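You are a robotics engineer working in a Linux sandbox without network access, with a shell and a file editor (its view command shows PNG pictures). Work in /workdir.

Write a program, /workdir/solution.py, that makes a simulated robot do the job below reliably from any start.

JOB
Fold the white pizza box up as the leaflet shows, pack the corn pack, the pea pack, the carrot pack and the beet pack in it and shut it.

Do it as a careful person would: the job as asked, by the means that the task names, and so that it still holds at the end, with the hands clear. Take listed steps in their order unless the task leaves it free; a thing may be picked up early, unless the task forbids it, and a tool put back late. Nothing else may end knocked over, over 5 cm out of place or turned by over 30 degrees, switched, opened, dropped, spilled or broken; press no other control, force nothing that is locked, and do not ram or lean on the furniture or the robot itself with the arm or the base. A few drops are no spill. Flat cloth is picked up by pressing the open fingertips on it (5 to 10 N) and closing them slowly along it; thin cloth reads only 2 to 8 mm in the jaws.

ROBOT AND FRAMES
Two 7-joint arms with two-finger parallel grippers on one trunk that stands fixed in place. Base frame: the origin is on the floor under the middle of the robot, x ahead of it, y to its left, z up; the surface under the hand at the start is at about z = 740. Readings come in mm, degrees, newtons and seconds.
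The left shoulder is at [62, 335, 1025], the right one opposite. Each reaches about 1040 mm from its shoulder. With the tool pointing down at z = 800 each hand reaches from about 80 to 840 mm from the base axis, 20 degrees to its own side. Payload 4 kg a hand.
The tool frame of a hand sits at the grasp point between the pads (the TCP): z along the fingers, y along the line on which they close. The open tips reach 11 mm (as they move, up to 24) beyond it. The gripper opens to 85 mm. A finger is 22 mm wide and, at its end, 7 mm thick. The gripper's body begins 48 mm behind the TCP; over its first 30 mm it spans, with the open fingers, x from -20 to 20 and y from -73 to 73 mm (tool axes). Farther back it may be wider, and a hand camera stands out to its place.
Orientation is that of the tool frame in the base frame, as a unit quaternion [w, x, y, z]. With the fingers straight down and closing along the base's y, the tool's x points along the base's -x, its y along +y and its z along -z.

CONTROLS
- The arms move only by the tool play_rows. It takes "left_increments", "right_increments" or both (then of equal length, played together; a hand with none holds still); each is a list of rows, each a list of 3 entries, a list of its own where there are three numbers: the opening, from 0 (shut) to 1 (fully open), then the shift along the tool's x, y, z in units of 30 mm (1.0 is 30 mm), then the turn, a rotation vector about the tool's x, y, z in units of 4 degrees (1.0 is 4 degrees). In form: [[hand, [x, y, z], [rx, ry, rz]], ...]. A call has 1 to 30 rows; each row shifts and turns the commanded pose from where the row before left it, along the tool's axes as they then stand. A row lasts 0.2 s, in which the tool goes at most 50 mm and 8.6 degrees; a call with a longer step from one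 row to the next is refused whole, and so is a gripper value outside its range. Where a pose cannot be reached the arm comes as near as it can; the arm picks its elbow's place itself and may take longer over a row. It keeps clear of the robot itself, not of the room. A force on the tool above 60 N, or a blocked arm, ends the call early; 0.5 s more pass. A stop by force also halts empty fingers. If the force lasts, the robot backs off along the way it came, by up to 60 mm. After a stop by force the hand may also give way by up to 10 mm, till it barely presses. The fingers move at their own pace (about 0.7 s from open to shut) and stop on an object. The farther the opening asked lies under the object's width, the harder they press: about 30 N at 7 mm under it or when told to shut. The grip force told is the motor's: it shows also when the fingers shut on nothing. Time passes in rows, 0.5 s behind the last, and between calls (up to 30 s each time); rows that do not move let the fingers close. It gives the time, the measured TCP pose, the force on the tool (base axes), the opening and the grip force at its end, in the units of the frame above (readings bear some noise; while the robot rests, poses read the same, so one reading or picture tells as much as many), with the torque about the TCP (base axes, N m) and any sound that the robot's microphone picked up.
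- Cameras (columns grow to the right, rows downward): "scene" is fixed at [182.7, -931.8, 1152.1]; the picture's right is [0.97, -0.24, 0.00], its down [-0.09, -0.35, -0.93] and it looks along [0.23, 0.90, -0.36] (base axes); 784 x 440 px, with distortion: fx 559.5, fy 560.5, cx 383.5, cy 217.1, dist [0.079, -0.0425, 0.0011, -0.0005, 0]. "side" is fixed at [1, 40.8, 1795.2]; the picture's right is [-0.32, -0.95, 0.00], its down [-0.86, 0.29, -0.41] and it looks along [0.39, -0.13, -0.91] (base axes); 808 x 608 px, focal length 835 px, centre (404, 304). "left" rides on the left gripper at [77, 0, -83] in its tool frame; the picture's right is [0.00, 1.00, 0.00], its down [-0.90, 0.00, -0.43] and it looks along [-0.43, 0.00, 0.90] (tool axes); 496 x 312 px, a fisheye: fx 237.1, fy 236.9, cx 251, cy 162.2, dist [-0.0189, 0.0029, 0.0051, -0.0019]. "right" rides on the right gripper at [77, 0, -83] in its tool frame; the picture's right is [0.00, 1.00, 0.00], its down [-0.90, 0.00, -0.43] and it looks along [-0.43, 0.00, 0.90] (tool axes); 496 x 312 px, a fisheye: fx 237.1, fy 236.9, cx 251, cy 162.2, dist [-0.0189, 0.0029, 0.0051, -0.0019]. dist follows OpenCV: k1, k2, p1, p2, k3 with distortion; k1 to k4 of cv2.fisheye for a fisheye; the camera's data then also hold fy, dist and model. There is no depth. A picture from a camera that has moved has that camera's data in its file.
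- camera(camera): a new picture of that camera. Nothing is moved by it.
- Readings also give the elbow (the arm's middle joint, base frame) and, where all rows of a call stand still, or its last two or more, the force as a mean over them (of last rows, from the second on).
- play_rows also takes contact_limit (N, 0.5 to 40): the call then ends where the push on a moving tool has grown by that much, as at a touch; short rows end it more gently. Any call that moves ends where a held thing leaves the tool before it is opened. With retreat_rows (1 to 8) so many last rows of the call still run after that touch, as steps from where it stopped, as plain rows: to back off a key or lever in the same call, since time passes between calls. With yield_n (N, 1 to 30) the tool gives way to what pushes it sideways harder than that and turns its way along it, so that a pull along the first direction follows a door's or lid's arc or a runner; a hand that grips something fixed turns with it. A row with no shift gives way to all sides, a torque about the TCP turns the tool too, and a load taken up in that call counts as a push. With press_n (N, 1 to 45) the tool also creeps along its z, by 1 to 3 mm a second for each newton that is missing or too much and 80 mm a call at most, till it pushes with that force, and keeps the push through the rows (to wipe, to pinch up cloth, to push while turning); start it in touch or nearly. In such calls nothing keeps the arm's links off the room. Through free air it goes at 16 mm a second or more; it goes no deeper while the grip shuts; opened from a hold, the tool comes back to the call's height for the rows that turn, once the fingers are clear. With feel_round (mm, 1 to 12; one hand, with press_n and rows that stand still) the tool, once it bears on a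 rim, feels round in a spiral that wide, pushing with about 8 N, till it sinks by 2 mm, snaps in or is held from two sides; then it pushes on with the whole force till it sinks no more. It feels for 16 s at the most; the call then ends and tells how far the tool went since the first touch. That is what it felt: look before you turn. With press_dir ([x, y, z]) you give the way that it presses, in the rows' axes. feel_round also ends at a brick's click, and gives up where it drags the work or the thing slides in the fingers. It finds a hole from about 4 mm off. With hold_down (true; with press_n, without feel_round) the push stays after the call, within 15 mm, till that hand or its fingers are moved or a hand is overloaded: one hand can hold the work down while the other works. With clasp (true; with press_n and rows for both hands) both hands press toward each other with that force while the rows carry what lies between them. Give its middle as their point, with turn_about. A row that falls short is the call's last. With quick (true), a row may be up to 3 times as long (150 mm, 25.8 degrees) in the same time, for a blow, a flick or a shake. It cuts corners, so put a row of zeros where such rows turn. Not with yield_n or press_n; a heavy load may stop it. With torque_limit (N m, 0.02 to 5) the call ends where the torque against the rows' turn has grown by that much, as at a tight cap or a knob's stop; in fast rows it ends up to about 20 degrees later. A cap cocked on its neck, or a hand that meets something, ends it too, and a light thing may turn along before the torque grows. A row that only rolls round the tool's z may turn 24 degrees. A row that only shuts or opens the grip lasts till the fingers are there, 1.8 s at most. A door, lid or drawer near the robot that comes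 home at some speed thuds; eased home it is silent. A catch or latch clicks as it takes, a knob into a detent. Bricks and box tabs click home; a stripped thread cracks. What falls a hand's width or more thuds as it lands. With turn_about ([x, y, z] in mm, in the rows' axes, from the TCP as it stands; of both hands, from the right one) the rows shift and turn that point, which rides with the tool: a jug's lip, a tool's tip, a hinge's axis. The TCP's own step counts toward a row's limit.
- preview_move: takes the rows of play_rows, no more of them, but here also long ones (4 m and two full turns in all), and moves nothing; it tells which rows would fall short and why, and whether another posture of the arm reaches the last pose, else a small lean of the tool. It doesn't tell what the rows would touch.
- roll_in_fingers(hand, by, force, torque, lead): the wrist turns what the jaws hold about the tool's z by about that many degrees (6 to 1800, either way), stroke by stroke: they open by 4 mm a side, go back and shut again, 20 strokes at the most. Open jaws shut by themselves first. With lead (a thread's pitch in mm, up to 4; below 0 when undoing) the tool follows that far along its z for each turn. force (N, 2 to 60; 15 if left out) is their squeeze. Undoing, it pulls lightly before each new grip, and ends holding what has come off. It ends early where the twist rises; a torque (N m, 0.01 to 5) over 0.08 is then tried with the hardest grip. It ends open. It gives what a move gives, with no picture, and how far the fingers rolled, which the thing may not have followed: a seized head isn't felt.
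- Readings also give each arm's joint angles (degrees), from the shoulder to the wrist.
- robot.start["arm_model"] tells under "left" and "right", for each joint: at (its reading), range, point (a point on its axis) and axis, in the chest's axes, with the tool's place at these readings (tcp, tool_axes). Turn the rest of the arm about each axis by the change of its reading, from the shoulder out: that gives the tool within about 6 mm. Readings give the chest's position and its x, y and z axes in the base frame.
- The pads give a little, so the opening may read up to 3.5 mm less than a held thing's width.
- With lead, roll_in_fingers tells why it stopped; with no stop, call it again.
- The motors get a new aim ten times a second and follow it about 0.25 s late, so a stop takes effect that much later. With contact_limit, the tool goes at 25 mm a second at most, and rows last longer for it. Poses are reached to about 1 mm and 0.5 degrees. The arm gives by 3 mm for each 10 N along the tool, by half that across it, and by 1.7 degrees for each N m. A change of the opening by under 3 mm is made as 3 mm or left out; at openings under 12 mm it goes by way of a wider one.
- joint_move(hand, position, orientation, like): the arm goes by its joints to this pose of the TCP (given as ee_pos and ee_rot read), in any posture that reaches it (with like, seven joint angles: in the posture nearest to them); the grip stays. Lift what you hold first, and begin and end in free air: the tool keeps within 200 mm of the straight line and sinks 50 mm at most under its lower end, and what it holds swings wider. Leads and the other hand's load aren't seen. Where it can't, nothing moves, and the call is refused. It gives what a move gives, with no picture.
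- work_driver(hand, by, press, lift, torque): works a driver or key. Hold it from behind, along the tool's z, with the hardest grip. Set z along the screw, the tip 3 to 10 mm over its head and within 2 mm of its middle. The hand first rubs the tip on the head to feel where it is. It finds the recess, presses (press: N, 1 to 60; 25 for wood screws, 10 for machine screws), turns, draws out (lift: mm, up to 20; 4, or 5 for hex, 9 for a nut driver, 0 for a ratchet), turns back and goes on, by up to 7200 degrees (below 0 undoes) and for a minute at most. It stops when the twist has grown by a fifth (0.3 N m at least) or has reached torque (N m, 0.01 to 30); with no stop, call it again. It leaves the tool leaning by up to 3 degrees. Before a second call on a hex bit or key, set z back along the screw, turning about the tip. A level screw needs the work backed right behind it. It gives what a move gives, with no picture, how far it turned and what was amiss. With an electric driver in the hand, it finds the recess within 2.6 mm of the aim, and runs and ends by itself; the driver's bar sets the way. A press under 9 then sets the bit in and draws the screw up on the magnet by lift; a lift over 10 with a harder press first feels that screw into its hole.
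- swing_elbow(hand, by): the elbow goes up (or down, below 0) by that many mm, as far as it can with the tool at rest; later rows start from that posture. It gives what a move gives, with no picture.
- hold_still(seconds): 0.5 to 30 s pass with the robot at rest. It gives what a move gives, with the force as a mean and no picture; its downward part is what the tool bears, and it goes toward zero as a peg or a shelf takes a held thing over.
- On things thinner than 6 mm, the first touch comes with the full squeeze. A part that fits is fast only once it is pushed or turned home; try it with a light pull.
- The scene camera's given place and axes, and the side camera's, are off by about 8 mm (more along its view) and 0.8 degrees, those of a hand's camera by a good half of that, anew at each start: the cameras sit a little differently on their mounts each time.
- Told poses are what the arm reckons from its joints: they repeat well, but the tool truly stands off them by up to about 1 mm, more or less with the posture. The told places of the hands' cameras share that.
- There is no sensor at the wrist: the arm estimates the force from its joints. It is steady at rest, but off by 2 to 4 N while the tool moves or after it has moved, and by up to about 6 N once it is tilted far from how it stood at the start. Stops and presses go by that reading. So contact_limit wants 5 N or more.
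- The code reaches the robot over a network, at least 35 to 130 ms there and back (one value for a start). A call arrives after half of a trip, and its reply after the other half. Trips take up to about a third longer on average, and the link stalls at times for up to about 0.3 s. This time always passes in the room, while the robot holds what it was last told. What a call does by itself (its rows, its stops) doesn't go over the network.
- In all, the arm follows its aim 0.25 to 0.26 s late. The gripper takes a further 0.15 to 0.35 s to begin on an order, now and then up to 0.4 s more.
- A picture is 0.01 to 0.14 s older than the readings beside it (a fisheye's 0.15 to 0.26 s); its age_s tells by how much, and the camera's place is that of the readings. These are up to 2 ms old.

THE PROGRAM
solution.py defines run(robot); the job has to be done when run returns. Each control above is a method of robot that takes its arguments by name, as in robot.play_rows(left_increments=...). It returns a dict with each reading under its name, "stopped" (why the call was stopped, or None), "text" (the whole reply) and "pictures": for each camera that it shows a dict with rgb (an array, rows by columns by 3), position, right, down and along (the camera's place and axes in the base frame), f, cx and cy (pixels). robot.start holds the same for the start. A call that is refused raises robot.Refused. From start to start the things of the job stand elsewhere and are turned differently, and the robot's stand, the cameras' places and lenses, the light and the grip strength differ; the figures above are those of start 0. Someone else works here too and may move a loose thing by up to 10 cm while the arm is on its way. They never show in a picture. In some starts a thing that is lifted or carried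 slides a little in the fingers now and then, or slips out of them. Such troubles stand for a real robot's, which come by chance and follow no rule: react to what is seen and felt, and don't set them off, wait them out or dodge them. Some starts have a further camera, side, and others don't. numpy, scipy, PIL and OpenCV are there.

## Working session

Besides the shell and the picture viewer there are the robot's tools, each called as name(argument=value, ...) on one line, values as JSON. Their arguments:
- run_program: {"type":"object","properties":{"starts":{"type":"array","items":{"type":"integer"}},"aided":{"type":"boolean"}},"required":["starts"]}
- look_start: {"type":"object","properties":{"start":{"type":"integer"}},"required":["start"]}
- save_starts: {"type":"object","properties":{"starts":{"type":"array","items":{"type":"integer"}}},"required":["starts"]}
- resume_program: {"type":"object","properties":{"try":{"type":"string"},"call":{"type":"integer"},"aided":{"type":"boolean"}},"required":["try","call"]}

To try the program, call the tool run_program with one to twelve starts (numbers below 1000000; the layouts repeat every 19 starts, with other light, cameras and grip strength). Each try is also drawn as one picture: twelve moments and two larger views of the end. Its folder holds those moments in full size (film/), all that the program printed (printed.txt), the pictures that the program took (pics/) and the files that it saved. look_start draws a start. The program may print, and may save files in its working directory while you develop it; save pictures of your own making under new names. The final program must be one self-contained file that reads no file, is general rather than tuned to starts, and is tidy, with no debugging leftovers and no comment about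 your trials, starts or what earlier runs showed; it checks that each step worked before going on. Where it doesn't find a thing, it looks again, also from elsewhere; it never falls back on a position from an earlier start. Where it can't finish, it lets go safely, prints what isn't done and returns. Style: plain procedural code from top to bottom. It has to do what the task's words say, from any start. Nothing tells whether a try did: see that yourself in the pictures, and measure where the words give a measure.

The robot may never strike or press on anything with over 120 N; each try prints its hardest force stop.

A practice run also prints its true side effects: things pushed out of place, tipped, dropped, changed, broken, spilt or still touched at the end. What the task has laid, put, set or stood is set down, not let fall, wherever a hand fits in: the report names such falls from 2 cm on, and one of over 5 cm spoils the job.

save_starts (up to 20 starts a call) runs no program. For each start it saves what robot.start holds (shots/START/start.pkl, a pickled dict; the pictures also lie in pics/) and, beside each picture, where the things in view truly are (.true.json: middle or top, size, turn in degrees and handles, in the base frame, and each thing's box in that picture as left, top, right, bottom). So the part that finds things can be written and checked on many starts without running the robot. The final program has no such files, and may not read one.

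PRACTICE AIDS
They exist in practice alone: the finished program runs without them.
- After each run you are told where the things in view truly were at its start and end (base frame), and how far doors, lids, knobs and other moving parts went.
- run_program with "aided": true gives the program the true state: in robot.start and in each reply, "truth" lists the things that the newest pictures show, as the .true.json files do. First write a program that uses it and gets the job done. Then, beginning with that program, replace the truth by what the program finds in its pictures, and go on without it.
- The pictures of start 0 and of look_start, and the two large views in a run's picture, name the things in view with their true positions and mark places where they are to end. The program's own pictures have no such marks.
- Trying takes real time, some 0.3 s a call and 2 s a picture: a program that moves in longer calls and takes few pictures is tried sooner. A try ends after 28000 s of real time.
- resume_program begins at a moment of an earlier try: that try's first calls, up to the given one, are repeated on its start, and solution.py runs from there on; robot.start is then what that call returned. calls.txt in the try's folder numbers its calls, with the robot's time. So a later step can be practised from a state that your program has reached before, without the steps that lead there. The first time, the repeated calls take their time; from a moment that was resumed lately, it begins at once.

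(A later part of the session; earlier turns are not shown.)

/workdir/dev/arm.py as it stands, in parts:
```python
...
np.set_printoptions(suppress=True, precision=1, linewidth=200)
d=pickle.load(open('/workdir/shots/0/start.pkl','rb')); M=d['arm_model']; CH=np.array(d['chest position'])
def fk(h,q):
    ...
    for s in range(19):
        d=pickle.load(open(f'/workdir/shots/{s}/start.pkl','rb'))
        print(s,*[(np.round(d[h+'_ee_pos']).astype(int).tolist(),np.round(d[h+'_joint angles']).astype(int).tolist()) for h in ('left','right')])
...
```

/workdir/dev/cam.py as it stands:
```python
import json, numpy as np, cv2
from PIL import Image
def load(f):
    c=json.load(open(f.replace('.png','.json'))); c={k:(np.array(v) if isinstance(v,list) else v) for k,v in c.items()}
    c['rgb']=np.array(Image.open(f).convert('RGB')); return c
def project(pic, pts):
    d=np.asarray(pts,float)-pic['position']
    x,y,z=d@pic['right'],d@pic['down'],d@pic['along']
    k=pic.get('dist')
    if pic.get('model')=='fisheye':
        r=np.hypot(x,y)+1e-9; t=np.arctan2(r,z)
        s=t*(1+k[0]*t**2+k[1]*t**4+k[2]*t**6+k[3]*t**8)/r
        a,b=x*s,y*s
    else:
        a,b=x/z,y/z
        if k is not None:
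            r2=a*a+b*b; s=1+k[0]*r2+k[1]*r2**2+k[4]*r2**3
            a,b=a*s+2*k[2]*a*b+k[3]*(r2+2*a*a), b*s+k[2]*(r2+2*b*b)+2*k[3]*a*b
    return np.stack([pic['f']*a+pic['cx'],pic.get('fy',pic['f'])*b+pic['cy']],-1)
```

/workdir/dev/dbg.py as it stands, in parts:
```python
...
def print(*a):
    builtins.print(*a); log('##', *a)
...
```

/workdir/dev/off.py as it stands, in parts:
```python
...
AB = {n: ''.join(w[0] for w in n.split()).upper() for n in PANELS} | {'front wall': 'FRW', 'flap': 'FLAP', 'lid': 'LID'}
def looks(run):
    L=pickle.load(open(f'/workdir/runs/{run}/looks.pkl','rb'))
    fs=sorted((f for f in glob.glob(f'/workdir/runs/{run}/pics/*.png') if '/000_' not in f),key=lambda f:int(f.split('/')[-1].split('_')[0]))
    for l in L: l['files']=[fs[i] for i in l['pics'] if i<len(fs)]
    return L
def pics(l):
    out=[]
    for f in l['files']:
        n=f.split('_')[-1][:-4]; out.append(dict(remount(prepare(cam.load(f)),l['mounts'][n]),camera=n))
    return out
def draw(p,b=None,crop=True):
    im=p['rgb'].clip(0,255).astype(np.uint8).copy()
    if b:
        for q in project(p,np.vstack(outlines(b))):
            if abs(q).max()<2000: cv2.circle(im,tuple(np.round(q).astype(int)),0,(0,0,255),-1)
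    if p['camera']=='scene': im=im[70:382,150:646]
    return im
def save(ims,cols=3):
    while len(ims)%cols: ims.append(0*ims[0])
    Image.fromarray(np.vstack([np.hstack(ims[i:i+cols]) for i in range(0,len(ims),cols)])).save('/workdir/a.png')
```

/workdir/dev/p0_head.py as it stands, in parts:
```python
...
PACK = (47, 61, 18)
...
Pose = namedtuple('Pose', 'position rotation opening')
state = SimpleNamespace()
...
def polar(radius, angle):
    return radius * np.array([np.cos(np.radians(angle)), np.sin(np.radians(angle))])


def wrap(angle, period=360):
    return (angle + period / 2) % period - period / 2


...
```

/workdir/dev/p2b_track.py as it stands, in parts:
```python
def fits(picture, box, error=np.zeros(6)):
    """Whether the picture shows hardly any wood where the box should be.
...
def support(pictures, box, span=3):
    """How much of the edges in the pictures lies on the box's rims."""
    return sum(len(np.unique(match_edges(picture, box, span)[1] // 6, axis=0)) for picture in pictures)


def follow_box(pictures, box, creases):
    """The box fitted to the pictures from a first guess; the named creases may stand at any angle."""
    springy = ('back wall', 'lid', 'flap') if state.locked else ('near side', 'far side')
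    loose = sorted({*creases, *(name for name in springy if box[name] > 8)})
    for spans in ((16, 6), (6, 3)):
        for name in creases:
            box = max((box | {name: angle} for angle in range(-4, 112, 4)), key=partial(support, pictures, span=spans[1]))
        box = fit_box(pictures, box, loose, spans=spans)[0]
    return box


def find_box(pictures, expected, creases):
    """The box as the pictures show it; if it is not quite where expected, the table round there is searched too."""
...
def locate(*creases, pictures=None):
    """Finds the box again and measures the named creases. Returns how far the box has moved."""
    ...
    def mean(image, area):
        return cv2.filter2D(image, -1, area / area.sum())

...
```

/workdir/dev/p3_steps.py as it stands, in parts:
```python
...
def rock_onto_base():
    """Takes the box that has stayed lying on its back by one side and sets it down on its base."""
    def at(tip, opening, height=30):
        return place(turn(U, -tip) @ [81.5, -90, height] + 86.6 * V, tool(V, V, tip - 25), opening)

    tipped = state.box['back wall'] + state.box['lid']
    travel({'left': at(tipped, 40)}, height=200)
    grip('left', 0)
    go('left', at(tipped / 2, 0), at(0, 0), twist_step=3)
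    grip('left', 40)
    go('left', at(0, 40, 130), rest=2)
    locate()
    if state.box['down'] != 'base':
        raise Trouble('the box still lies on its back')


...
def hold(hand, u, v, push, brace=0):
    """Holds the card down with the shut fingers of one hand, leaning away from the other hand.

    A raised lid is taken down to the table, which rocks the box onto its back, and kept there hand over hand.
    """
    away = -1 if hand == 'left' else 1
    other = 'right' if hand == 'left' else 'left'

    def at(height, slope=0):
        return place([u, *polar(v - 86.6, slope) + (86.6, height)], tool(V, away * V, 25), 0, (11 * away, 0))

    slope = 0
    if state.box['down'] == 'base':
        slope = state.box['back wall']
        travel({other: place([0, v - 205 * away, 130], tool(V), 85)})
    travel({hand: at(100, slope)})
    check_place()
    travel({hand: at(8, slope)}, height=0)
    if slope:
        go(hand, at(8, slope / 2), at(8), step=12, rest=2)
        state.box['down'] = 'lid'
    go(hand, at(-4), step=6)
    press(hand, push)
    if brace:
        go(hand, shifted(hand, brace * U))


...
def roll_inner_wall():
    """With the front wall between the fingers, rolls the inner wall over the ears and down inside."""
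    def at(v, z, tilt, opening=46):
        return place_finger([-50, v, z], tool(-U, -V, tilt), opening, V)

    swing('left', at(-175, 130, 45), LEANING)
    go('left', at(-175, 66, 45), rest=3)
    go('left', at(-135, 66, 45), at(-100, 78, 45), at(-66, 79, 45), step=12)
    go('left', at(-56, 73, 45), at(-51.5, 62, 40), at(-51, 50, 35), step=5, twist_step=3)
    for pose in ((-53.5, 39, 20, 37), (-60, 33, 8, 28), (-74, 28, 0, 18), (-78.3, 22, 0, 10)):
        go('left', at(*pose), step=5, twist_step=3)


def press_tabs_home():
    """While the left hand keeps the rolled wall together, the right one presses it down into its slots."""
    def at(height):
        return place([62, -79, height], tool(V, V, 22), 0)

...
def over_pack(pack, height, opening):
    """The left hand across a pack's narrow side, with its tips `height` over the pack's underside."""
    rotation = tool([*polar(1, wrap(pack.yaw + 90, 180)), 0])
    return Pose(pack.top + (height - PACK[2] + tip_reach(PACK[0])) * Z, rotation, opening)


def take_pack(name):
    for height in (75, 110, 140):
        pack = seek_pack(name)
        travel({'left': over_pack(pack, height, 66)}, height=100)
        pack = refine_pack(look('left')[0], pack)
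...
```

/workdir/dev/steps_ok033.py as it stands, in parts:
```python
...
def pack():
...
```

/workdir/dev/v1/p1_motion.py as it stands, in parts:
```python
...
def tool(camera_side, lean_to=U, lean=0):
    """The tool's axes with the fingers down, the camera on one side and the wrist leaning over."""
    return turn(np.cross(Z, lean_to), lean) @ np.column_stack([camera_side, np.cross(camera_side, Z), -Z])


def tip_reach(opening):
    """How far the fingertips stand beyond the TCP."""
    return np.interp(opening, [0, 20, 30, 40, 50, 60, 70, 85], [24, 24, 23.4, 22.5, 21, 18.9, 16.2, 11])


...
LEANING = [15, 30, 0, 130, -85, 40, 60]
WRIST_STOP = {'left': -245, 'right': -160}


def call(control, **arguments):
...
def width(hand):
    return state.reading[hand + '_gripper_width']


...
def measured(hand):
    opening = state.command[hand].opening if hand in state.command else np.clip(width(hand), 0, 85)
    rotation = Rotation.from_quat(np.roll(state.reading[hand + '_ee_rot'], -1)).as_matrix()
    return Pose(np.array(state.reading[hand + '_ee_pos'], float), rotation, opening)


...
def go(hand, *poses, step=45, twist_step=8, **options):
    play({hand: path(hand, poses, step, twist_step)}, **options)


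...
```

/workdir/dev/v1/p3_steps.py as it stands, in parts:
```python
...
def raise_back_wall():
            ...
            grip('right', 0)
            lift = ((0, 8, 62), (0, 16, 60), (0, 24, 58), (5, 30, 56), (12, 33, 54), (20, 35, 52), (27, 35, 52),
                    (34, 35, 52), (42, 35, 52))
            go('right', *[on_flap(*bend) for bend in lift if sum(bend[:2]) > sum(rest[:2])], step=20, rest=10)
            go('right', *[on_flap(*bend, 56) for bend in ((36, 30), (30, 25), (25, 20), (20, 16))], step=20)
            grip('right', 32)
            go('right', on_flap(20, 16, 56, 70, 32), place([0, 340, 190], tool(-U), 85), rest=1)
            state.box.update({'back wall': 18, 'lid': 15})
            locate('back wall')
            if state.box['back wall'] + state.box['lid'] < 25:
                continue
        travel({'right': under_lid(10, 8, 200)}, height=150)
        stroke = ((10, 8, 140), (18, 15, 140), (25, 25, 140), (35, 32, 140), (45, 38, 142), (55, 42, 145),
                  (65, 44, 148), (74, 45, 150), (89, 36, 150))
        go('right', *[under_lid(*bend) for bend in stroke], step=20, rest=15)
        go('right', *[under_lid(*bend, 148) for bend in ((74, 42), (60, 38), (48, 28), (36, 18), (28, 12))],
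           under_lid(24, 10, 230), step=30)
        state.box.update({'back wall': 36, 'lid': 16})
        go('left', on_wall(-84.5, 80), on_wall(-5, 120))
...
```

```bash
cd /workdir && cat > /tmp/t.py <<'EOF'
exec(open('/workdir/dev/off.py').read())
L=looks('049_start125'); l=L[59]; state.locked=True; P=pics(l); b=l['before']
f=lambda b:' '.join('%s=%s'%(AB.get(k,k),round(v) if k!='down' else v) for k,v in b.items() if k in('x','y','yaw','down','back wall','lid','flap'))
print(f(b)); print(f(l['truth']), support(P,l['truth']))
for d in ('base','lid'):
    r=follow_box(P,b|{'down':d},()); print(f(r),support(P,r),[fits(p,r) for p in P]); r=find_box(P,b|{'down':d},()); print(f(r),support(P,r),[fits(p,r) for p in P])
print([ (f(x['after'])) for x in L[56:61]])
save([draw(p,l['truth']) for p in P])
EOF
python3 /tmp/t.py; ./lg 125 | grep -B10 'LOOK 59' | cut -c1-150
```

```text
BW=82 LID=0 FLAP=53 x=420 y=-50 yaw=180 down=lid
down=base x=422 y=-45 yaw=180 BW=26 LID=-1 FLAP=54 307
BW=78 LID=0 FLAP=58 x=422 y=-45 yaw=180 down=base 117 [np.False_, np.False_, np.False_]
BW=107 LID=0 FLAP=83 x=422 y=-45 yaw=180 down=base 135 [np.True_, np.False_, np.False_]
BW=69 LID=0 FLAP=61 x=403 y=-64 yaw=186 down=lid 95 [np.False_, np.False_, np.False_]
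BW=77 LID=0 FLAP=38 x=425 y=84 yaw=181 down=lid 143 [np.False_, np.False_, np.False_]
['BW=82 LID=0 FLAP=0 x=420 y=-50 yaw=180 down=lid', 'BW=82 LID=0 FLAP=1 x=420 y=-50 yaw=180 down=lid', 'BW=82 LID=0 FLAP=53 x=420 y=-50 yaw=180 down=lid', 'BW=77 LID=0 FLAP=38 x=425 y=84 yaw=181 down=lid', 'BW=25 LID=0 FLAP=54 x=422 y=-46 yaw=180 down=base']
591 957s fold_flap:11 R tip -35,305,85 F -1,-0,1 w84.9 FLAP=54 
592 959s tries:3 R tip -36,330,115 F -0,2,0 w84.9  
  LOOK 58 420.4,-50.1/180.1 moved 1.3 FLAP:53  err -1.6,-0.6/0.1 BW+55 ONBACK (2.9s) 
596 965s let_go:10 R tip -36,330,190 F -1,0,-0 w84.9  
597 971s let_go:10 L tip 21,101,160 F -0,-1,0 w0.0 BW=26 LID=-1 box=422,-45/180/t0 
598 972s overview:5 L tip 21,102,239 F -0,-1,0 w0.0  
599 974s overview:5 R tip -29,329,248 F -1,-0,1 w84.9  
600 979s overview:8 L tip 10,-85,257 F -1,-2,1 w0.0 q 45,16,-2,94,10,62,-51  
601 981s overview:8 R tip 13,235,269 F -0,0,2 w84.9 q 6,-1,-3,114,2,55,-10  
602 982s overview:9 L tip 13,-85,269 F -1,-1,1 w85.1 R tip 13,235,269 F -0,1,2 w84.9  
  LOOK 59 424.6,83.8/180.8 moved 135.9  err 2.6,128.8/0.8 FLAP-16 ONBACK (4.2s) 
```

View /workdir/a.png

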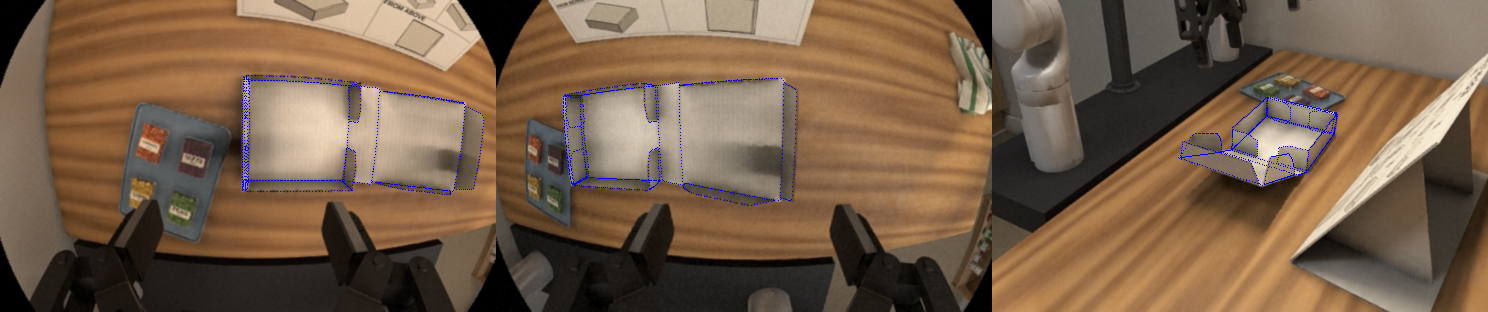

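```bash
cd /workdir && python3 - <<'EOF'
def sub(a,b):
    global s
    assert s.count(a)==1,(a,s.count(a)); s=s.replace(a,b)
p='dev/p2b_track.py'; s=open(p).read()
sub("""    loose = sorted({*creases, *(name for name in springy if box[name] > 8)})
""","""    loose = sorted({*creases, *(name for name in springy if box[name] > 8 and box['down'] == 'base')})
""")
open(p,'w').write(s)
EOF
cat > /tmp/t.py <<'EOF'
exec(open('/workdir/dev/off.py').read())
state.locked=True
for run in sys.argv[1:]:
    E={32:[],27:[]}
    for i,l in enumerate(looks(run)):
        if l['kind']!='box' or l['truth']['down']!='lid': continue
        P=pics(l); t=l['truth']
        for bw in E:
            b=follow_box(P,l['before']|{'back wall':bw},l['names'])
            E[bw].append([b[k]-t[k] for k in ('x','y','yaw')]+[max([abs(b[n]-t[n]) for n in l['names']],default=0),support(P,b),all(fits(p,b) for p in P),t['back wall']])
    for bw,e in E.items(): e=np.array(e); print(run,bw,'max',abs(e[:,:4]).max(0),'minsup',e[:,4].min(),'fits',e[:,5].mean().round(1),'trueBW',e[-1,6])
EOF
python3 /tmp/t.py 049_start125 049_start118 049_start121 049_start123
cat > /tmp/u.py <<'EOF'
exec(open('/workdir/dev/off.py').read())
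ims=[]
for run,idx in (('049_start119',(45,46,50)),('049_start123',(49,50,52))):
    L=looks(run)
    for i in idx: ims.append(draw(pics(L[i])[-1]))
save(ims)
EOF
python3 /tmp/u.py; ./lg 119 PACK | cut -c1-70 | head -7
```

```text
049_start125 32 max [0.95 0.98 0.24 2.14] minsup 205.0 fits 1.0 trueBW 26.8
049_start125 27 max [1.39 0.92 0.37 1.71] minsup 201.0 fits 1.0 trueBW 26.8
049_start118 32 max [3.2  0.91 0.83 2.29] minsup 220.0 fits 1.0 trueBW 27.0
049_start118 27 max [2.09 0.82 0.55 2.49] minsup 217.0 fits 1.0 trueBW 27.0
049_start121 32 max [1.97 1.28 0.2  6.7 ] minsup 192.0 fits 1.0 trueBW 26.7
049_start121 27 max [2.23 1.27 0.2  6.63] minsup 185.0 fits 1.0 trueBW 26.7
049_start123 32 max [1.26 1.37 0.23 2.5 ] minsup 192.0 fits 1.0 trueBW 26.8
049_start123 27 max [1.36 1.37 0.25 2.35] minsup 191.0 fits 1.0 trueBW 26.8
  PACK 45 corn pack 318.9,222.0/-2 s0.79 err -1.1,-1.0/0 
  PACK 46 corn pack 320.3,221.3/-1 s0.52 err 0.3,-1.7/1 
  PACK 48 corn pack 393.8,-73.6/271 s0.86 err -1.2,0.4/1 
  PACK 49 pea pack 397.5,214.8/173 s0.79 err 0.5,-1.2/0 
  PACK 50 pea pack 397.5,214.8/175 s0.62 err 0.5,-1.2/2 
  PACK 52 pea pack 461.1,-73.2/271 s0.84 err -0.9,0.8/-1 
  PACK 53 carrot pack 327.2,317.5/171 s0.81 err -0.8,-0.5/0 
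```

View /workdir/a.png

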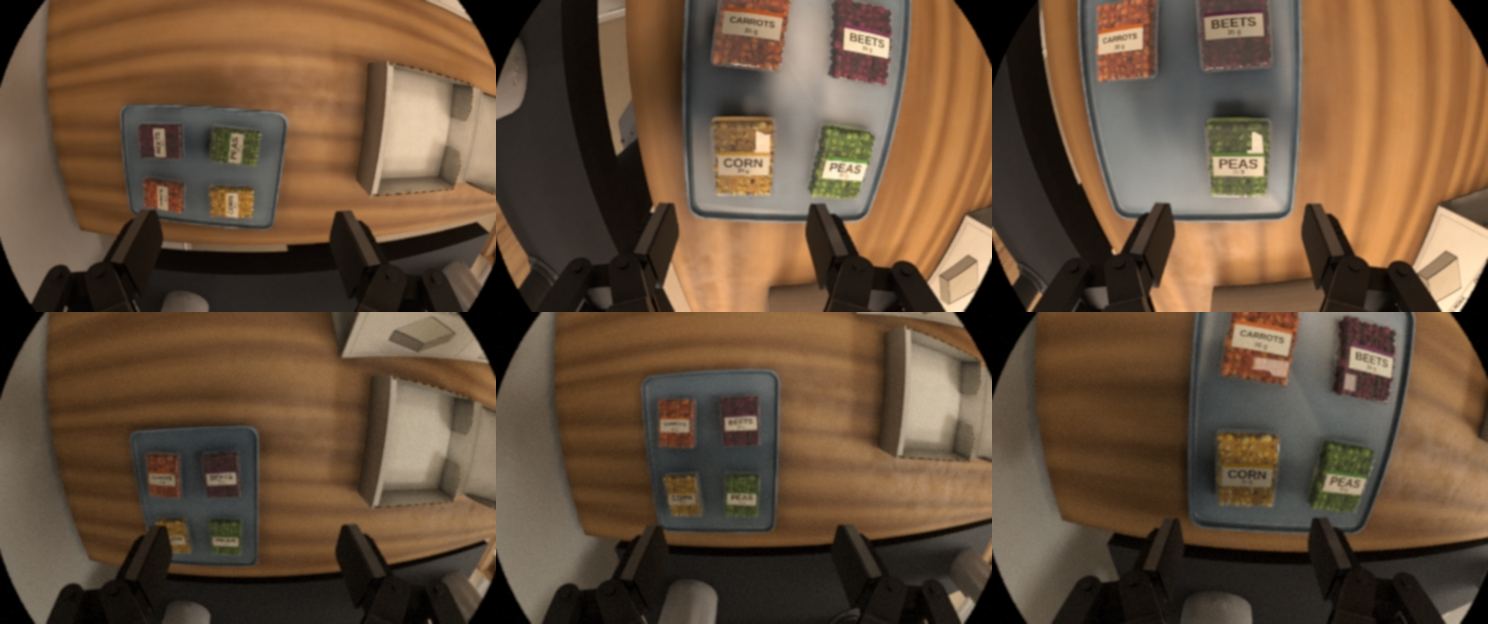

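```bash
cd /workdir && python3 - <<'EOF'
import pickle,numpy as np
S=np.array([np.add(d['arm_model']['left']['point'][1],d['chest position']) for d in (pickle.load(open(f'shots/{s}/start.pkl','rb')) for s in range(19))]); print(S.min(0),S.max(0))
def sub(a,b):
    global s
    assert s.count(a)==1,(a,s.count(a)); s=s.replace(a,b)
p='dev/p3_steps.py'; s=open(p).read()
sub('''    """The left hand across a pack's narrow side, with its tips `height` over the pack's underside."""
    rotation = tool([*polar(1, wrap(pack.yaw + 90, 180)), 0])
    return Pose(pack.top + (height - PACK[2] + tip_reach(PACK[0])) * Z, rotation, opening)
''','''    """The left hand across a pack's narrow side, with its tips `height` over the pack's underside.

    Close to the shoulder the hand leans outward, as the elbow does not fold far enough to keep it upright.
    """
    outward = (pack.top - LEFT_SHOULDER) * [1, 1, 0]
    lean = max(0, 255 - np.linalg.norm(outward)) / 6
    rotation = tool([*polar(1, wrap(pack.yaw + 90, 180)), 0], outward, lean)
    return Pose(pack.top + (height - PACK[2]) * Z - tip_reach(PACK[0]) * rotation[:, 2], rotation, opening)
''')
sub('''        state.box['down'] = 'lid'
''','''        state.box.update({'down': 'lid', 'back wall': slope - 5})
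''')
sub('''    tipped = state.box['back wall'] + state.box['lid']
''','''    locate('back wall')
    tipped = state.box['back wall']
''')
sub('''        go('left', at(*pose), step=5, twist_step=3)
''','''        go('left', at(*pose), step=5, twist_step=3)
    if width('left') > 12:
        # The tabs have caught on the base short of their slots; a small lift lets them slide on.
        rolled, caught = state.command['left'], measured('left')
        go('left', rolled._replace(position=np.r_[rolled.position[:2], caught.position[2] + 4]), step=2, rest=3)
        go('left', rolled, step=2)
''')
open(p,'w').write(s)
p='dev/p1_motion.py'; s=open(p).read()
sub("WRIST_STOP = {'left': -245, 'right': -160}\n","WRIST_STOP = {'left': -245, 'right': -160}\nLEFT_SHOULDER = np.array([62, 335, 1025])\n")
open(p,'w').write(s)
EOF
cat > /tmp/code.txt <<'EOF'
rolled, caught = state.command['left'], measured('left')
go('left', rolled._replace(position=np.r_[rolled.position[:2], caught.position[2] + 4]), step=2, rest=3)
go('left', rolled, step=2)
press_tabs_home()
EOF
./rs 049_start125 247 "$(cat /tmp/code.txt)"
```

```text
[  57.4  332.8 1024.6] [  64.5  335.5 1024.9]
1213 solution.py
```

resume_program(try="049_start125", call=247, aided=true)

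```text
start 125: the program ran to its end; ended at 417 s after 24 calls; force stops 0; side effects: none; picture: runs/050_start125/film.png
truly, at the start (base frame, mm): white pizza box middle [415.0, -205.0, 741.0], turned 161.0 degrees; corn pack middle [314.0, 223.0, 753.0], turned -106.0 degrees; white pizza box inside top [414.0, -207.0, 743.0], turned 161.0 degrees; pea pack middle [289.0, 149.0, 753.0], turned -111.0 degrees; carrot pack middle [405.0, 193.0, 753.0], turned -113.0 degrees; beet pack middle [380.0, 119.0, 753.0], turned -107.0 degrees; pack tray middle [347.0, 171.0, 745.0], turned -109.0 degrees; white pizza box front wall middle [451.0, -99.0, 741.0], turned to -0.0 degrees (shut 90.0, open 0.0); white pizza box wall top middle [460.0, -72.0, 741.0], turned to -0.0 degrees (shut 90.0, open 0.0); white pizza box inner wall middle [469.0, -46.0, 741.0], turned to 0.0 degrees (shut 90.0, open 0.0); box folding leaflet middle [686.0, -164.0, 873.0], turned -96.0 degrees; white pizza box left front ear middle [552.0, -133.0, 741.0], turned to -0.0 degrees (shut 90.0, open 0.0); white pizza box right front ear middle [350.0, -64.0, 741.0], turned to -0.0 degrees (shut 90.0, open 0.0); white pizza box left side middle [516.0, -239.0, 741.0], turned to -0.0 degrees (shut 90.0, open 0.0); white pizza box right side middle [314.0, -171.0, 741.0], turned to -0.0 degrees (shut 90.0, open 0.0); white pizza box back wall middle [379.0, -311.0, 741.0], turned to -0.0 degrees (shut 90.0, open 0.0)
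truly, at the end (base frame, mm): white pizza box middle [423.0, -151.0, 742.0], turned 180.0 degrees; corn pack middle [313.0, 224.0, 753.0], turned -105.0 degrees; white pizza box inside top [423.0, -153.0, 743.0], turned 180.0 degrees; pea pack middle [289.0, 150.0, 753.0], turned -110.0 degrees; carrot pack middle [404.0, 195.0, 753.0], turned -112.0 degrees; beet pack middle [380.0, 120.0, 753.0], turned -106.0 degrees; white pizza box inner wall middle [423.0, -56.0, 799.0], turned to 55.1 degrees (shut 90.0, open 0.0); white pizza box wall top middle [424.0, -34.0, 784.0], turned to 44.9 degrees (shut 90.0, open 0.0); white pizza box front wall middle [424.0, -49.0, 761.0], turned to 51.6 degrees (shut 90.0, open 0.0); white pizza box right front ear middle [369.0, -67.0, 769.0], turned to 88.1 degrees (shut 90.0, open 0.0); white pizza box right back ear middle [366.0, -235.0, 769.0], turned to 88.7 degrees (shut 90.0, open 0.0); white pizza box left front ear middle [478.0, -68.0, 769.0], turned to 87.9 degrees (shut 90.0, open 0.0); white pizza box left back ear middle [478.0, -236.0, 769.0], turned to 87.7 degrees (shut 90.0, open 0.0); white pizza box back wall middle [422.0, -263.0, 742.0], turned to -0.0 degrees (shut 90.0, open 0.0); white pizza box lid middle [421.0, -370.0, 741.0], turned to 0.0 degrees (shut 90.0, open 0.0); white pizza box right side middle [339.0, -151.0, 767.0], turned to 85.3 degrees (shut 90.0, open 0.0)
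truly, parts that move: white pizza box front wall turns from 90 (shut) to 0 (open) degrees: -0 at the start, -0 to 90.9 on the way, 51.6 at the end; white pizza box wall top turns from 90 (shut) to 0 (open) degrees: -0 at the start, -0 to 80.5 on the way, 44.9 at the end; white pizza box inner wall turns from 90 (shut) to 0 (open) degrees: 0 at the start, 0 to 93.9 on the way, 55.1 at the end; white pizza box left front ear turns from 90 (shut) to 0 (open) degrees: -0 at the start, -17.5 to 156.2 on the way, 87.9 at the end; white pizza box right front ear turns from 90 (shut) to 0 (open) degrees: -0 at the start, -19 to 156.6 on the way, 88.1 at the end; white pizza box left side turns from 90 (shut) to 0 (open) degrees: -0 at the start, -0 to 142.4 on the way, 84.9 at the end; white pizza box right side turns from 90 (shut) to 0 (open) degrees: -0 at the start, -0 to 143 on the way, 85.3 at the end; white pizza box back wall turns from 90 (shut) to 0 (open) degrees: -0 at the start, -0.9 to -0 on the way, -0 at the end
```

```bash
cd /workdir && ./lg 125 | cut -c1-150 | head -22; for f in runs/04[239]*/log.txt; do echo -n "${f:9:8} "; grep -B1 -m1 'press_tabs_home:5' $f | head -1 | grep -oE 'L tip [^ ]+ F [^ ]+ w[0-9.]+' | tr '\n' ' '; grep -E 'press_tabs_home:10' $f | grep -oE 'w[0-9.]+' | head -4 | tr '\n' ' '; echo; done
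```

```text
248 380s run:8 L tip -50,-82,28 F -2,3,-3 w14.0 FS=88 NS=88 FFE=90 NFE=90 FBE=88 NBE=89 FRW=89 WT=77 IW=92 box=421,-156/180/t0 corn=313,224,753/-105/0
249 381s run:9 L tip -50,-82,28 F 1,0,11 w14.0 WT=76 IW=93 
250 384s press_tabs_home:5 R tip 62,-79,69 F -1,1,-1 w0.0 IW=94 
251 385s press_tabs_home:6 R tip 62,-78,54 F -2,0,-0 w0.0  
252 386s press_tabs_home:9 R tip 62,-79,53 F -0,2,10 w0.0  
253 386s press_tabs_home:9 R tip 62,-79,53 F 2,4,23 w0.0  
254 387s press_tabs_home:9 R tip 62,-79,53 F 1,3,18 w0.0  
255 389s press_tabs_home:10 L tip -50,-82,28 F 2,-0,11 w14.0  
256 390s press_tabs_home:11 R tip 62,-79,52 F 3,6,37 w0.0  
257 393s press_tabs_home:12 L tip -51,-82,28 F -0,-1,0 w16.1 WT=78 IW=92 BW=-1 box=421,-155/179/t1 
258 394s press_tabs_home:9 R tip 61,-80,53 F 0,3,21 w0.0 IW=91 BW=0 box=421,-156/179/t0 
259 395s press_tabs_home:10 L tip -51,-82,28 F -0,-2,1 w14.0 WT=77 IW=92 
260 396s press_tabs_home:11 R tip 61,-80,53 F 3,6,45 w0.0  
261 399s press_tabs_home:12 L tip -50,-82,28 F 0,1,-0 w16.1 WT=78 IW=91 BW=-1 box=421,-155/179/t0 
262 400s press_tabs_home:9 R tip 61,-80,53 F -1,1,21 w0.0 IW=90 BW=0 
263 402s press_tabs_home:10 L tip -51,-82,28 F 0,1,-1 w14.0 WT=77 IW=92 
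264 403s press_tabs_home:11 R tip 61,-80,52 F 4,6,47 w0.0 box=422,-155/179/t0 
265 405s press_tabs_home:12 L tip -51,-81,28 F -1,-0,1 w16.3 WT=78 IW=91 
266 408s press_tabs_home:16 IW=90 
267 410s press_tabs_home:17 R tip 62,-79,80 F -3,1,0 w0.0 FFE=89 NFE=89 FRW=87 WT=68 IW=79 box=422,-151/180/t0 
268 411s press_tabs_home:18 L tip -50,-81,29 F 1,-0,1 w40.7 FRW=86 WT=63 IW=74 box=422,-152/180/t0 
269 413s press_tabs_home:19 R tip -1,130,131 F -3,-0,0 w85.1 WT=62 box=422,-151/180/t0 
start12/ L tip -51,-81,30 F 4,1,13 w17.2 w9.6 
start13/ L tip -51,-81,30 F 0,-2,13 w15.6 w9.1 
start15/ L tip -52,-81,30 F -1,-1,9 w13.9 w9.6 
start16/ L tip -51,-81,28 F 1,-1,7 w13.9 w9.2 
start112 L tip -50,-81,30 F 3,-3,13 w13.7 w9.1 
start113 L tip -50,-81,31 F 3,-3,11 w13.4 w9.3 w9.3 
start114 L tip -51,-80,31 F 2,-0,13 w16.7 w9.2 
start115 L tip -50,-81,25 F 1,3,5 w10.6 w9.2 
start116 L tip -51,-81,32 F 4,-3,17 w16.4 w9.7 
start117 L tip -51,-83,27 F 1,-5,7 w10.6 w9.5 
start118 L tip -51,-85,24 F 0,-3,1 w11.2 w9.2 
start119 L tip -49,-79,25 F 2,6,5 w10.5 w9.3 w9.6 
start120 L tip -51,-80,29 F 1,-2,13 w14.3 w9.6 
start121 L tip -50,-84,26 F 2,-2,7 w10.3 w9.2 
start123 L tip -50,-80,25 F 0,3,5 w9.9 w9.6 
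start125 L tip -50,-81,28 F 2,0,11 w15.2 w15.2 w15.2 w15.6 w38.9 
start128 L tip -51,-82,28 F 2,-3,11 w12.8 w9.6 
```

```bash
cd /workdir && cat mk && wc -l dev/p*.py && cat dev/p0_head.py dev/p1_motion.py
```

```text
#!/bin/bash
# ./mk -> dev build with logging ; ./mk final -> clean ; ./mk extra.py -> dev + extra
cd /workdir/dev; cat p0_head.py p1_motion.py p2_vision.py p2b_track.py p3_steps.py > ../solution.py
[ "$1" = final ] || cat dbg.py $1 >> ../solution.py
cd ..; python3 -c "exec(open('solution.py').read())"; wc -l solution.py
  117 dev/p0_head.py
  173 dev/p1_motion.py
  175 dev/p2_vision.py
  147 dev/p2b_track.py
  512 dev/p3_steps.py
 1124 total
"""Folds the pizza box, packs the four vegetable packs in it and shuts it.

Lengths are in mm, angles in degrees, forces in N. Most places are given in the box frame: its
origin is on the table under the middle of the box's base, v points toward the lid, z up, and u
across, toward the robot once the blank has been slid to its working place.
"""
import re
from collections import namedtuple
from functools import partial
from types import SimpleNamespace

import cv2
import numpy as np
from scipy.optimize import least_squares
from scipy.spatial.transform import Rotation

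U, V, Z = np.eye(3)
HANDS = ('left', 'right')
TABLE = 740.0
CARD = 2.8
CAMERAS = ('left', 'right', 'scene')
PACK = (47, 61, 18)
SLOTS = {'corn pack': (34, 31), 'pea pack': (-34, 31), 'carrot pack': (34, -29), 'beet pack': (-34, -29)}

Pose = namedtuple('Pose', 'position rotation opening')
state = SimpleNamespace()


class Trouble(Exception):
    """A step did not go as it should."""


# ---------------------------------------------------------------- geometry

def unit(vector):
    return np.asarray(vector, float) / np.linalg.norm(vector)


def turn(axis, angle):
    return Rotation.from_rotvec(unit(axis) * np.radians(angle)).as_matrix()


def polar(radius, angle):
    return radius * np.array([np.cos(np.radians(angle)), np.sin(np.radians(angle))])


def wrap(angle, period=360):
    return (angle + period / 2) % period - period / 2


def panel(parent, out, hinge, corners):
    """A piece of the blank that is creased to its parent at `hinge` mm along `out`."""
    corners = np.array(corners, float)
    if cv2.contourArea(corners.astype(np.float32), True) < 0:
        corners = corners[::-1]
    rim, tangents = [], []
    for a, b in zip(corners, np.roll(corners, -1, axis=0)):
        count = int(np.linalg.norm(b - a) // 5) + 1
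        rim += [[*(a + (b - a) * (i + 0.5) / count), 0] for i in range(count)]
        tangents += [unit([*(b - a), 0])] * count
    rim, normals = np.array(rim), np.cross(tangents, Z)
    sides = np.unique(normals, axis=0)
    return SimpleNamespace(parent=parent, out=out, hinge=hinge, length=(rim @ out).max() - hinge, rim=rim,
                           tangents=np.array(tangents), normals=normals, bounds=np.c_[sides, (rim @ sides.T).max(axis=0)])


def cut_blank():
    def both_halves(*half):
        return [*half, *[(-u, v) for u, v in half[::-1]]]

    panels = {
        'base': panel(None, V, 0, both_halves((81.5, -86.7), (81.5, 86.6))),
        'front wall': panel('base', -V, 86.7, both_halves((81.5, -86.7), (81.5, -136.5))),
        'wall top': panel('front wall', -V, 136.5, both_halves((78.7, -136.5), (78.7, -143.4))),
        'inner wall': panel('wall top', -V, 143.4, both_halves(
            (78.7, -143.4), (75.8, -191.4), (61, -191.4), (61, -194.4), (28, -194.4), (28, -191.4))),
        'back wall': panel('base', V, 86.6, both_halves((81.5, 86.6), (81.5, 137))),
        'lid': panel('back wall', V, 137, both_halves((76.7, 137), (76.7, 299.5))),
        'flap': panel('lid', V, 299.5, both_halves((72, 299.5), (60.2, 340.4)))}
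    for name, s in (('near', 1), ('far', -1)):
        side = [(81.5, -83.1), (131.7, -83.1), (131.7, 83.1), (81.5, 83.1)]
        ear = [(84.5, 83.1), (129.2, 83.1), (129.2, 122.5), (119.2, 142.3), (84.5, 142.3)]
        wing = [(76.7, 143.5), (86, 146), (92.5, 150.5), (100.7, 159), (109, 172), (118.2, 189.5), (118.2, 276.3),
                (76.7, 292.6)]
        panels[name + ' side'] = panel('base', s * U, 81.5, np.multiply(side, [s, 1]))
        panels[name + ' back ear'] = panel(name + ' side', V, 83.1, np.multiply(ear, [s, 1]))
        panels[name + ' front ear'] = panel(name + ' side', -V, 83.1, np.multiply(ear, [s, -1]))
        panels[name + ' wing'] = panel('lid', s * U, 76.7, np.multiply(wing, [s, 1]))
    return panels


def cut_rims(panels):
    """For the rim points of all panels, whether they lie on a cut edge and not on a crease."""
    beyond = np.vstack([piece.rim + piece.normals for piece in panels.values()])
    return ~np.any([np.all(beyond @ piece.bounds[:, :3].T < piece.bounds[:, 3], axis=1) for piece in panels.values()], axis=0)


PANELS = cut_blank()
CUT = cut_rims(PANELS)
TRAY = [name for name in PANELS if re.search('side|front|wall top|inner', name)]


def panel_frames(box):
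    """For each panel the rotation and shift that take it from the flat blank to the base frame.

    `box` holds x, y and yaw of the box frame, the panel that is 'down' on the table and, under each
    panel's name, the angle of its crease.
    """
    frames = {'base': (np.eye(3), np.zeros(3))}
    for name, piece in PANELS.items():
        if piece.parent:
            rotation, shift = frames[piece.parent]
            folded = rotation @ turn([piece.out[1], -piece.out[0], 0], box[name])
            frames[name] = (folded, shift + (rotation - folded) @ piece.out * piece.hinge)
    laid = turn(Z, box['yaw']) @ frames[box['down']][0].T
    origin = [box['x'], box['y'], TABLE + CARD / 2] - laid @ frames[box['down']][1]
    return {name: (laid @ rotation, laid @ shift + origin) for name, (rotation, shift) in frames.items()}


# ---------------------------------------------------------------- poses of the hands

def tool(camera_side, lean_to=U, lean=0):
    """The tool's axes with the fingers down, the camera on one side and the wrist leaning over."""
    return turn(np.cross(Z, lean_to), lean) @ np.column_stack([camera_side, np.cross(camera_side, Z), -Z])


def tip_reach(opening):
    """How far the fingertips stand beyond the TCP."""
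    return np.interp(opening, [0, 20, 30, 40, 50, 60, 70, 85], [24, 24, 23.4, 22.5, 21, 18.9, 16.2, 11])


def from_box(point):
    return turn(Z, state.box['yaw']) @ point + [state.box['x'], state.box['y'], TABLE]


def to_box(point):
    return (point - from_box(np.zeros(3))) @ turn(Z, state.box['yaw'])


def place(point, rotation, opening, offset=(0, 0)):
    """The pose that has the fingertips, or the spot `offset` beside their middle, at a point of the box frame."""
    rotation = turn(Z, state.box['yaw']) @ rotation
    return Pose(from_box(point) - rotation @ [*offset, tip_reach(opening)], rotation, opening)


def place_finger(point, rotation, opening, side, back=False):
    """The pose that has the tip of the finger on `side` at the point, with its pad or with its back."""
    return place(point, rotation, opening, (0, np.sign(rotation[:, 1] @ side) * (opening / 2 + 7 * back)))


# ---------------------------------------------------------------- moving the arms

UPRIGHT = {'left': [35, 20, 0, 95, 0, 65, -35], 'right': [5, 15, 0, 100, 0, 65, -5]}
LEANING = [15, 30, 0, 130, -85, 40, 60]
WRIST_STOP = {'left': -245, 'right': -160}
LEFT_SHOULDER = np.array([62, 335, 1025])


def call(control, **arguments):
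    reply = getattr(state.robot, control)(**arguments)
    if 'left_ee_pos' in reply:
        state.reading = reply
    state.clicks += ''.join(re.findall('heard:.*', reply['text'])).count('click')
    return reply


def width(hand):
    return state.reading[hand + '_gripper_width']


def force(hand):
    """The force on the tool, in the box frame."""
    return state.reading[hand + '_ft_force'] @ turn(Z, state.box['yaw'])


def measured(hand):
    opening = state.command[hand].opening if hand in state.command else np.clip(width(hand), 0, 85)
    rotation = Rotation.from_quat(np.roll(state.reading[hand + '_ee_rot'], -1)).as_matrix()
    return Pose(np.array(state.reading[hand + '_ee_pos'], float), rotation, opening)


def shifted(hand, by):
    """The hand's commanded pose, moved along the box frame's axes."""
    pose = state.command[hand]
    return pose._replace(position=pose.position + turn(Z, state.box['yaw']) @ by)


def row_to(hand, pose):
    """The row that takes the commanded pose to `pose`, or as far toward it as one row may."""
    position, rotation, _ = state.command[hand]
    shift = (pose.position - position) @ rotation
    twist = Rotation.from_matrix(rotation.T @ pose.rotation).as_rotvec()
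    share = 1 / max(1, np.linalg.norm(shift) / 49, np.degrees(np.linalg.norm(twist)) / 8.5)
    shift, twist = share * shift, share * twist
    state.command[hand] = Pose(position + rotation @ shift, rotation @ Rotation.from_rotvec(twist).as_matrix(),
                               pose.opening)
    return [float(pose.opening / 85), (shift / 30).tolist(), (np.degrees(twist) / 4).tolist()]


def path(hand, poses, step=45, twist_step=8):
    """The poses, one for each row, that lead from the commanded pose through `poses`."""
    steps = []
    for start, end in zip([state.command[hand], *poses], poses):
        shift = end.position - start.position
        twist = Rotation.from_matrix(start.rotation.T @ end.rotation).as_rotvec()
        count = int(np.ceil(max(1, np.linalg.norm(shift) / step, np.degrees(np.linalg.norm(twist)) / twist_step)))
        steps += [Pose(start.position + share * shift, start.rotation @ Rotation.from_rotvec(share * twist).as_matrix(),
                       end.opening) for share in np.arange(1, count + 1) / count]
    return steps


def play(paths, rest=0, **limits):
    """Plays each hand's path and `rest` still rows. With a limit given, a stop is an ordinary end."""
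    count = max(map(len, paths.values())) + rest
    paths = {hand: steps + steps[-1:] * (count - len(steps)) for hand, steps in paths.items()}
    while count > 0:
        rows = {hand + '_increments': [row_to(hand, pose) for pose in steps[:30]] for hand, steps in paths.items()}
        reply, played = call('play_rows', **rows, **limits), min(30, count)
        short = dict(re.findall(r'(left|right) hand out of reach.*?row (\d+)', reply['text']))
        if reply['stopped']:
            # A stop takes the command from both hands, so a hand that was pressing has to be sent there again.
            paths = {hand: paths.get(hand, [state.command[hand]] * count) for hand in HANDS}
            state.command = {hand: measured(hand) for hand in HANDS}
            if limits:
                return
            if 'left the tool' not in reply['stopped']:
                raise Trouble('the arm was stopped: ' + reply['stopped'])
            row = re.search(r'row (\d+)', reply['stopped'])
            played = max(1, int(row.group(1)) - 1) if row else played
            paths, count = {hand: steps + steps[-1:] for hand, steps in paths.items()}, count + 1
        elif short:
            played = min(map(int, short.values()))
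            for hand, steps in paths.items():
                state.command[hand] = measured(hand) if hand in short else steps[played - 1]
                if np.linalg.norm(state.command[hand].position - steps[played - 1].position) > 15:
                    raise Trouble(f'the {hand} arm is at the end of its reach')
        paths, count = {hand: steps[played:] for hand, steps in paths.items()}, count - played


def go(hand, *poses, step=45, twist_step=8, **options):
    play({hand: path(hand, poses, step, twist_step)}, **options)


def grip(hand, opening, rest=0):
    go(hand, state.command[hand]._replace(opening=opening), rest=rest)


def wrist_angle(hand, rotation):
    """The heading of the tool's camera side, counted from where the wrist runs into its stop."""
    side = rotation[:, 0] + rotation[2, 0] * (rotation[:, 2] - Z) / (1 - rotation[2, 2])
    return (np.degrees(np.arctan2(side[1], side[0])) - WRIST_STOP[hand]) % 360


def route(hand, goal, height):
    """The path up to `height`, across and down to the goal, with the wrist turning the way that it can."""
    start = state.command[hand]
    up, over = (pose._replace(position=np.maximum(pose.position, [-np.inf, -np.inf, TABLE + height]))
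                for pose in (start, goal))
    first, last = wrist_angle(hand, start.rotation), wrist_angle(hand, goal.rotation)
    between = [Pose(up.position + share * (over.position - up.position),
                    tool([*polar(1, WRIST_STOP[hand] + first + share * (last - first)), 0]), goal.opening)
               for share in np.linspace(0, 1, int(abs(last - first) // 80) + 2)[1:-1]]
    return path(hand, [up, *between, over, goal])


def travel(goals, height=120):
    """Takes the hands through free air to their goals and lets them come to rest there."""
    play({hand: route(hand, goal, height) for hand, goal in goals.items()}, rest=2)
    for hand, goal in goals.items():
        state.command[hand] = measured(hand)
        if np.linalg.norm(state.command[hand].position - goal.position) > 5:
            raise Trouble(f'the {hand} hand does not get where it should')


def swing(hand, pose, posture):
    """Takes the hand to the pose with its arm in the given posture."""
    orientation = np.roll(Rotation.from_matrix(pose.rotation).as_quat(), 1)
    call('joint_move', hand=hand, position=pose.position.tolist(), orientation=orientation.tolist(), like=posture)
    state.command[hand] = measured(hand)


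def press(hand, push):
    """Lowers the command of a hand that is in touch until it bears down with `push`."""
    for _ in range(3):
        felt = force(hand)[2]
        if abs(felt - push) < 0.1 * push:
            return
        sag = measured(hand).position[2] - state.command[hand].position[2]
        give = np.clip(sag / felt, 0.3, 0.6) if felt > 4 else 0.3
        go(hand, shifted(hand, -Z * give * (push - felt)), step=5)
```

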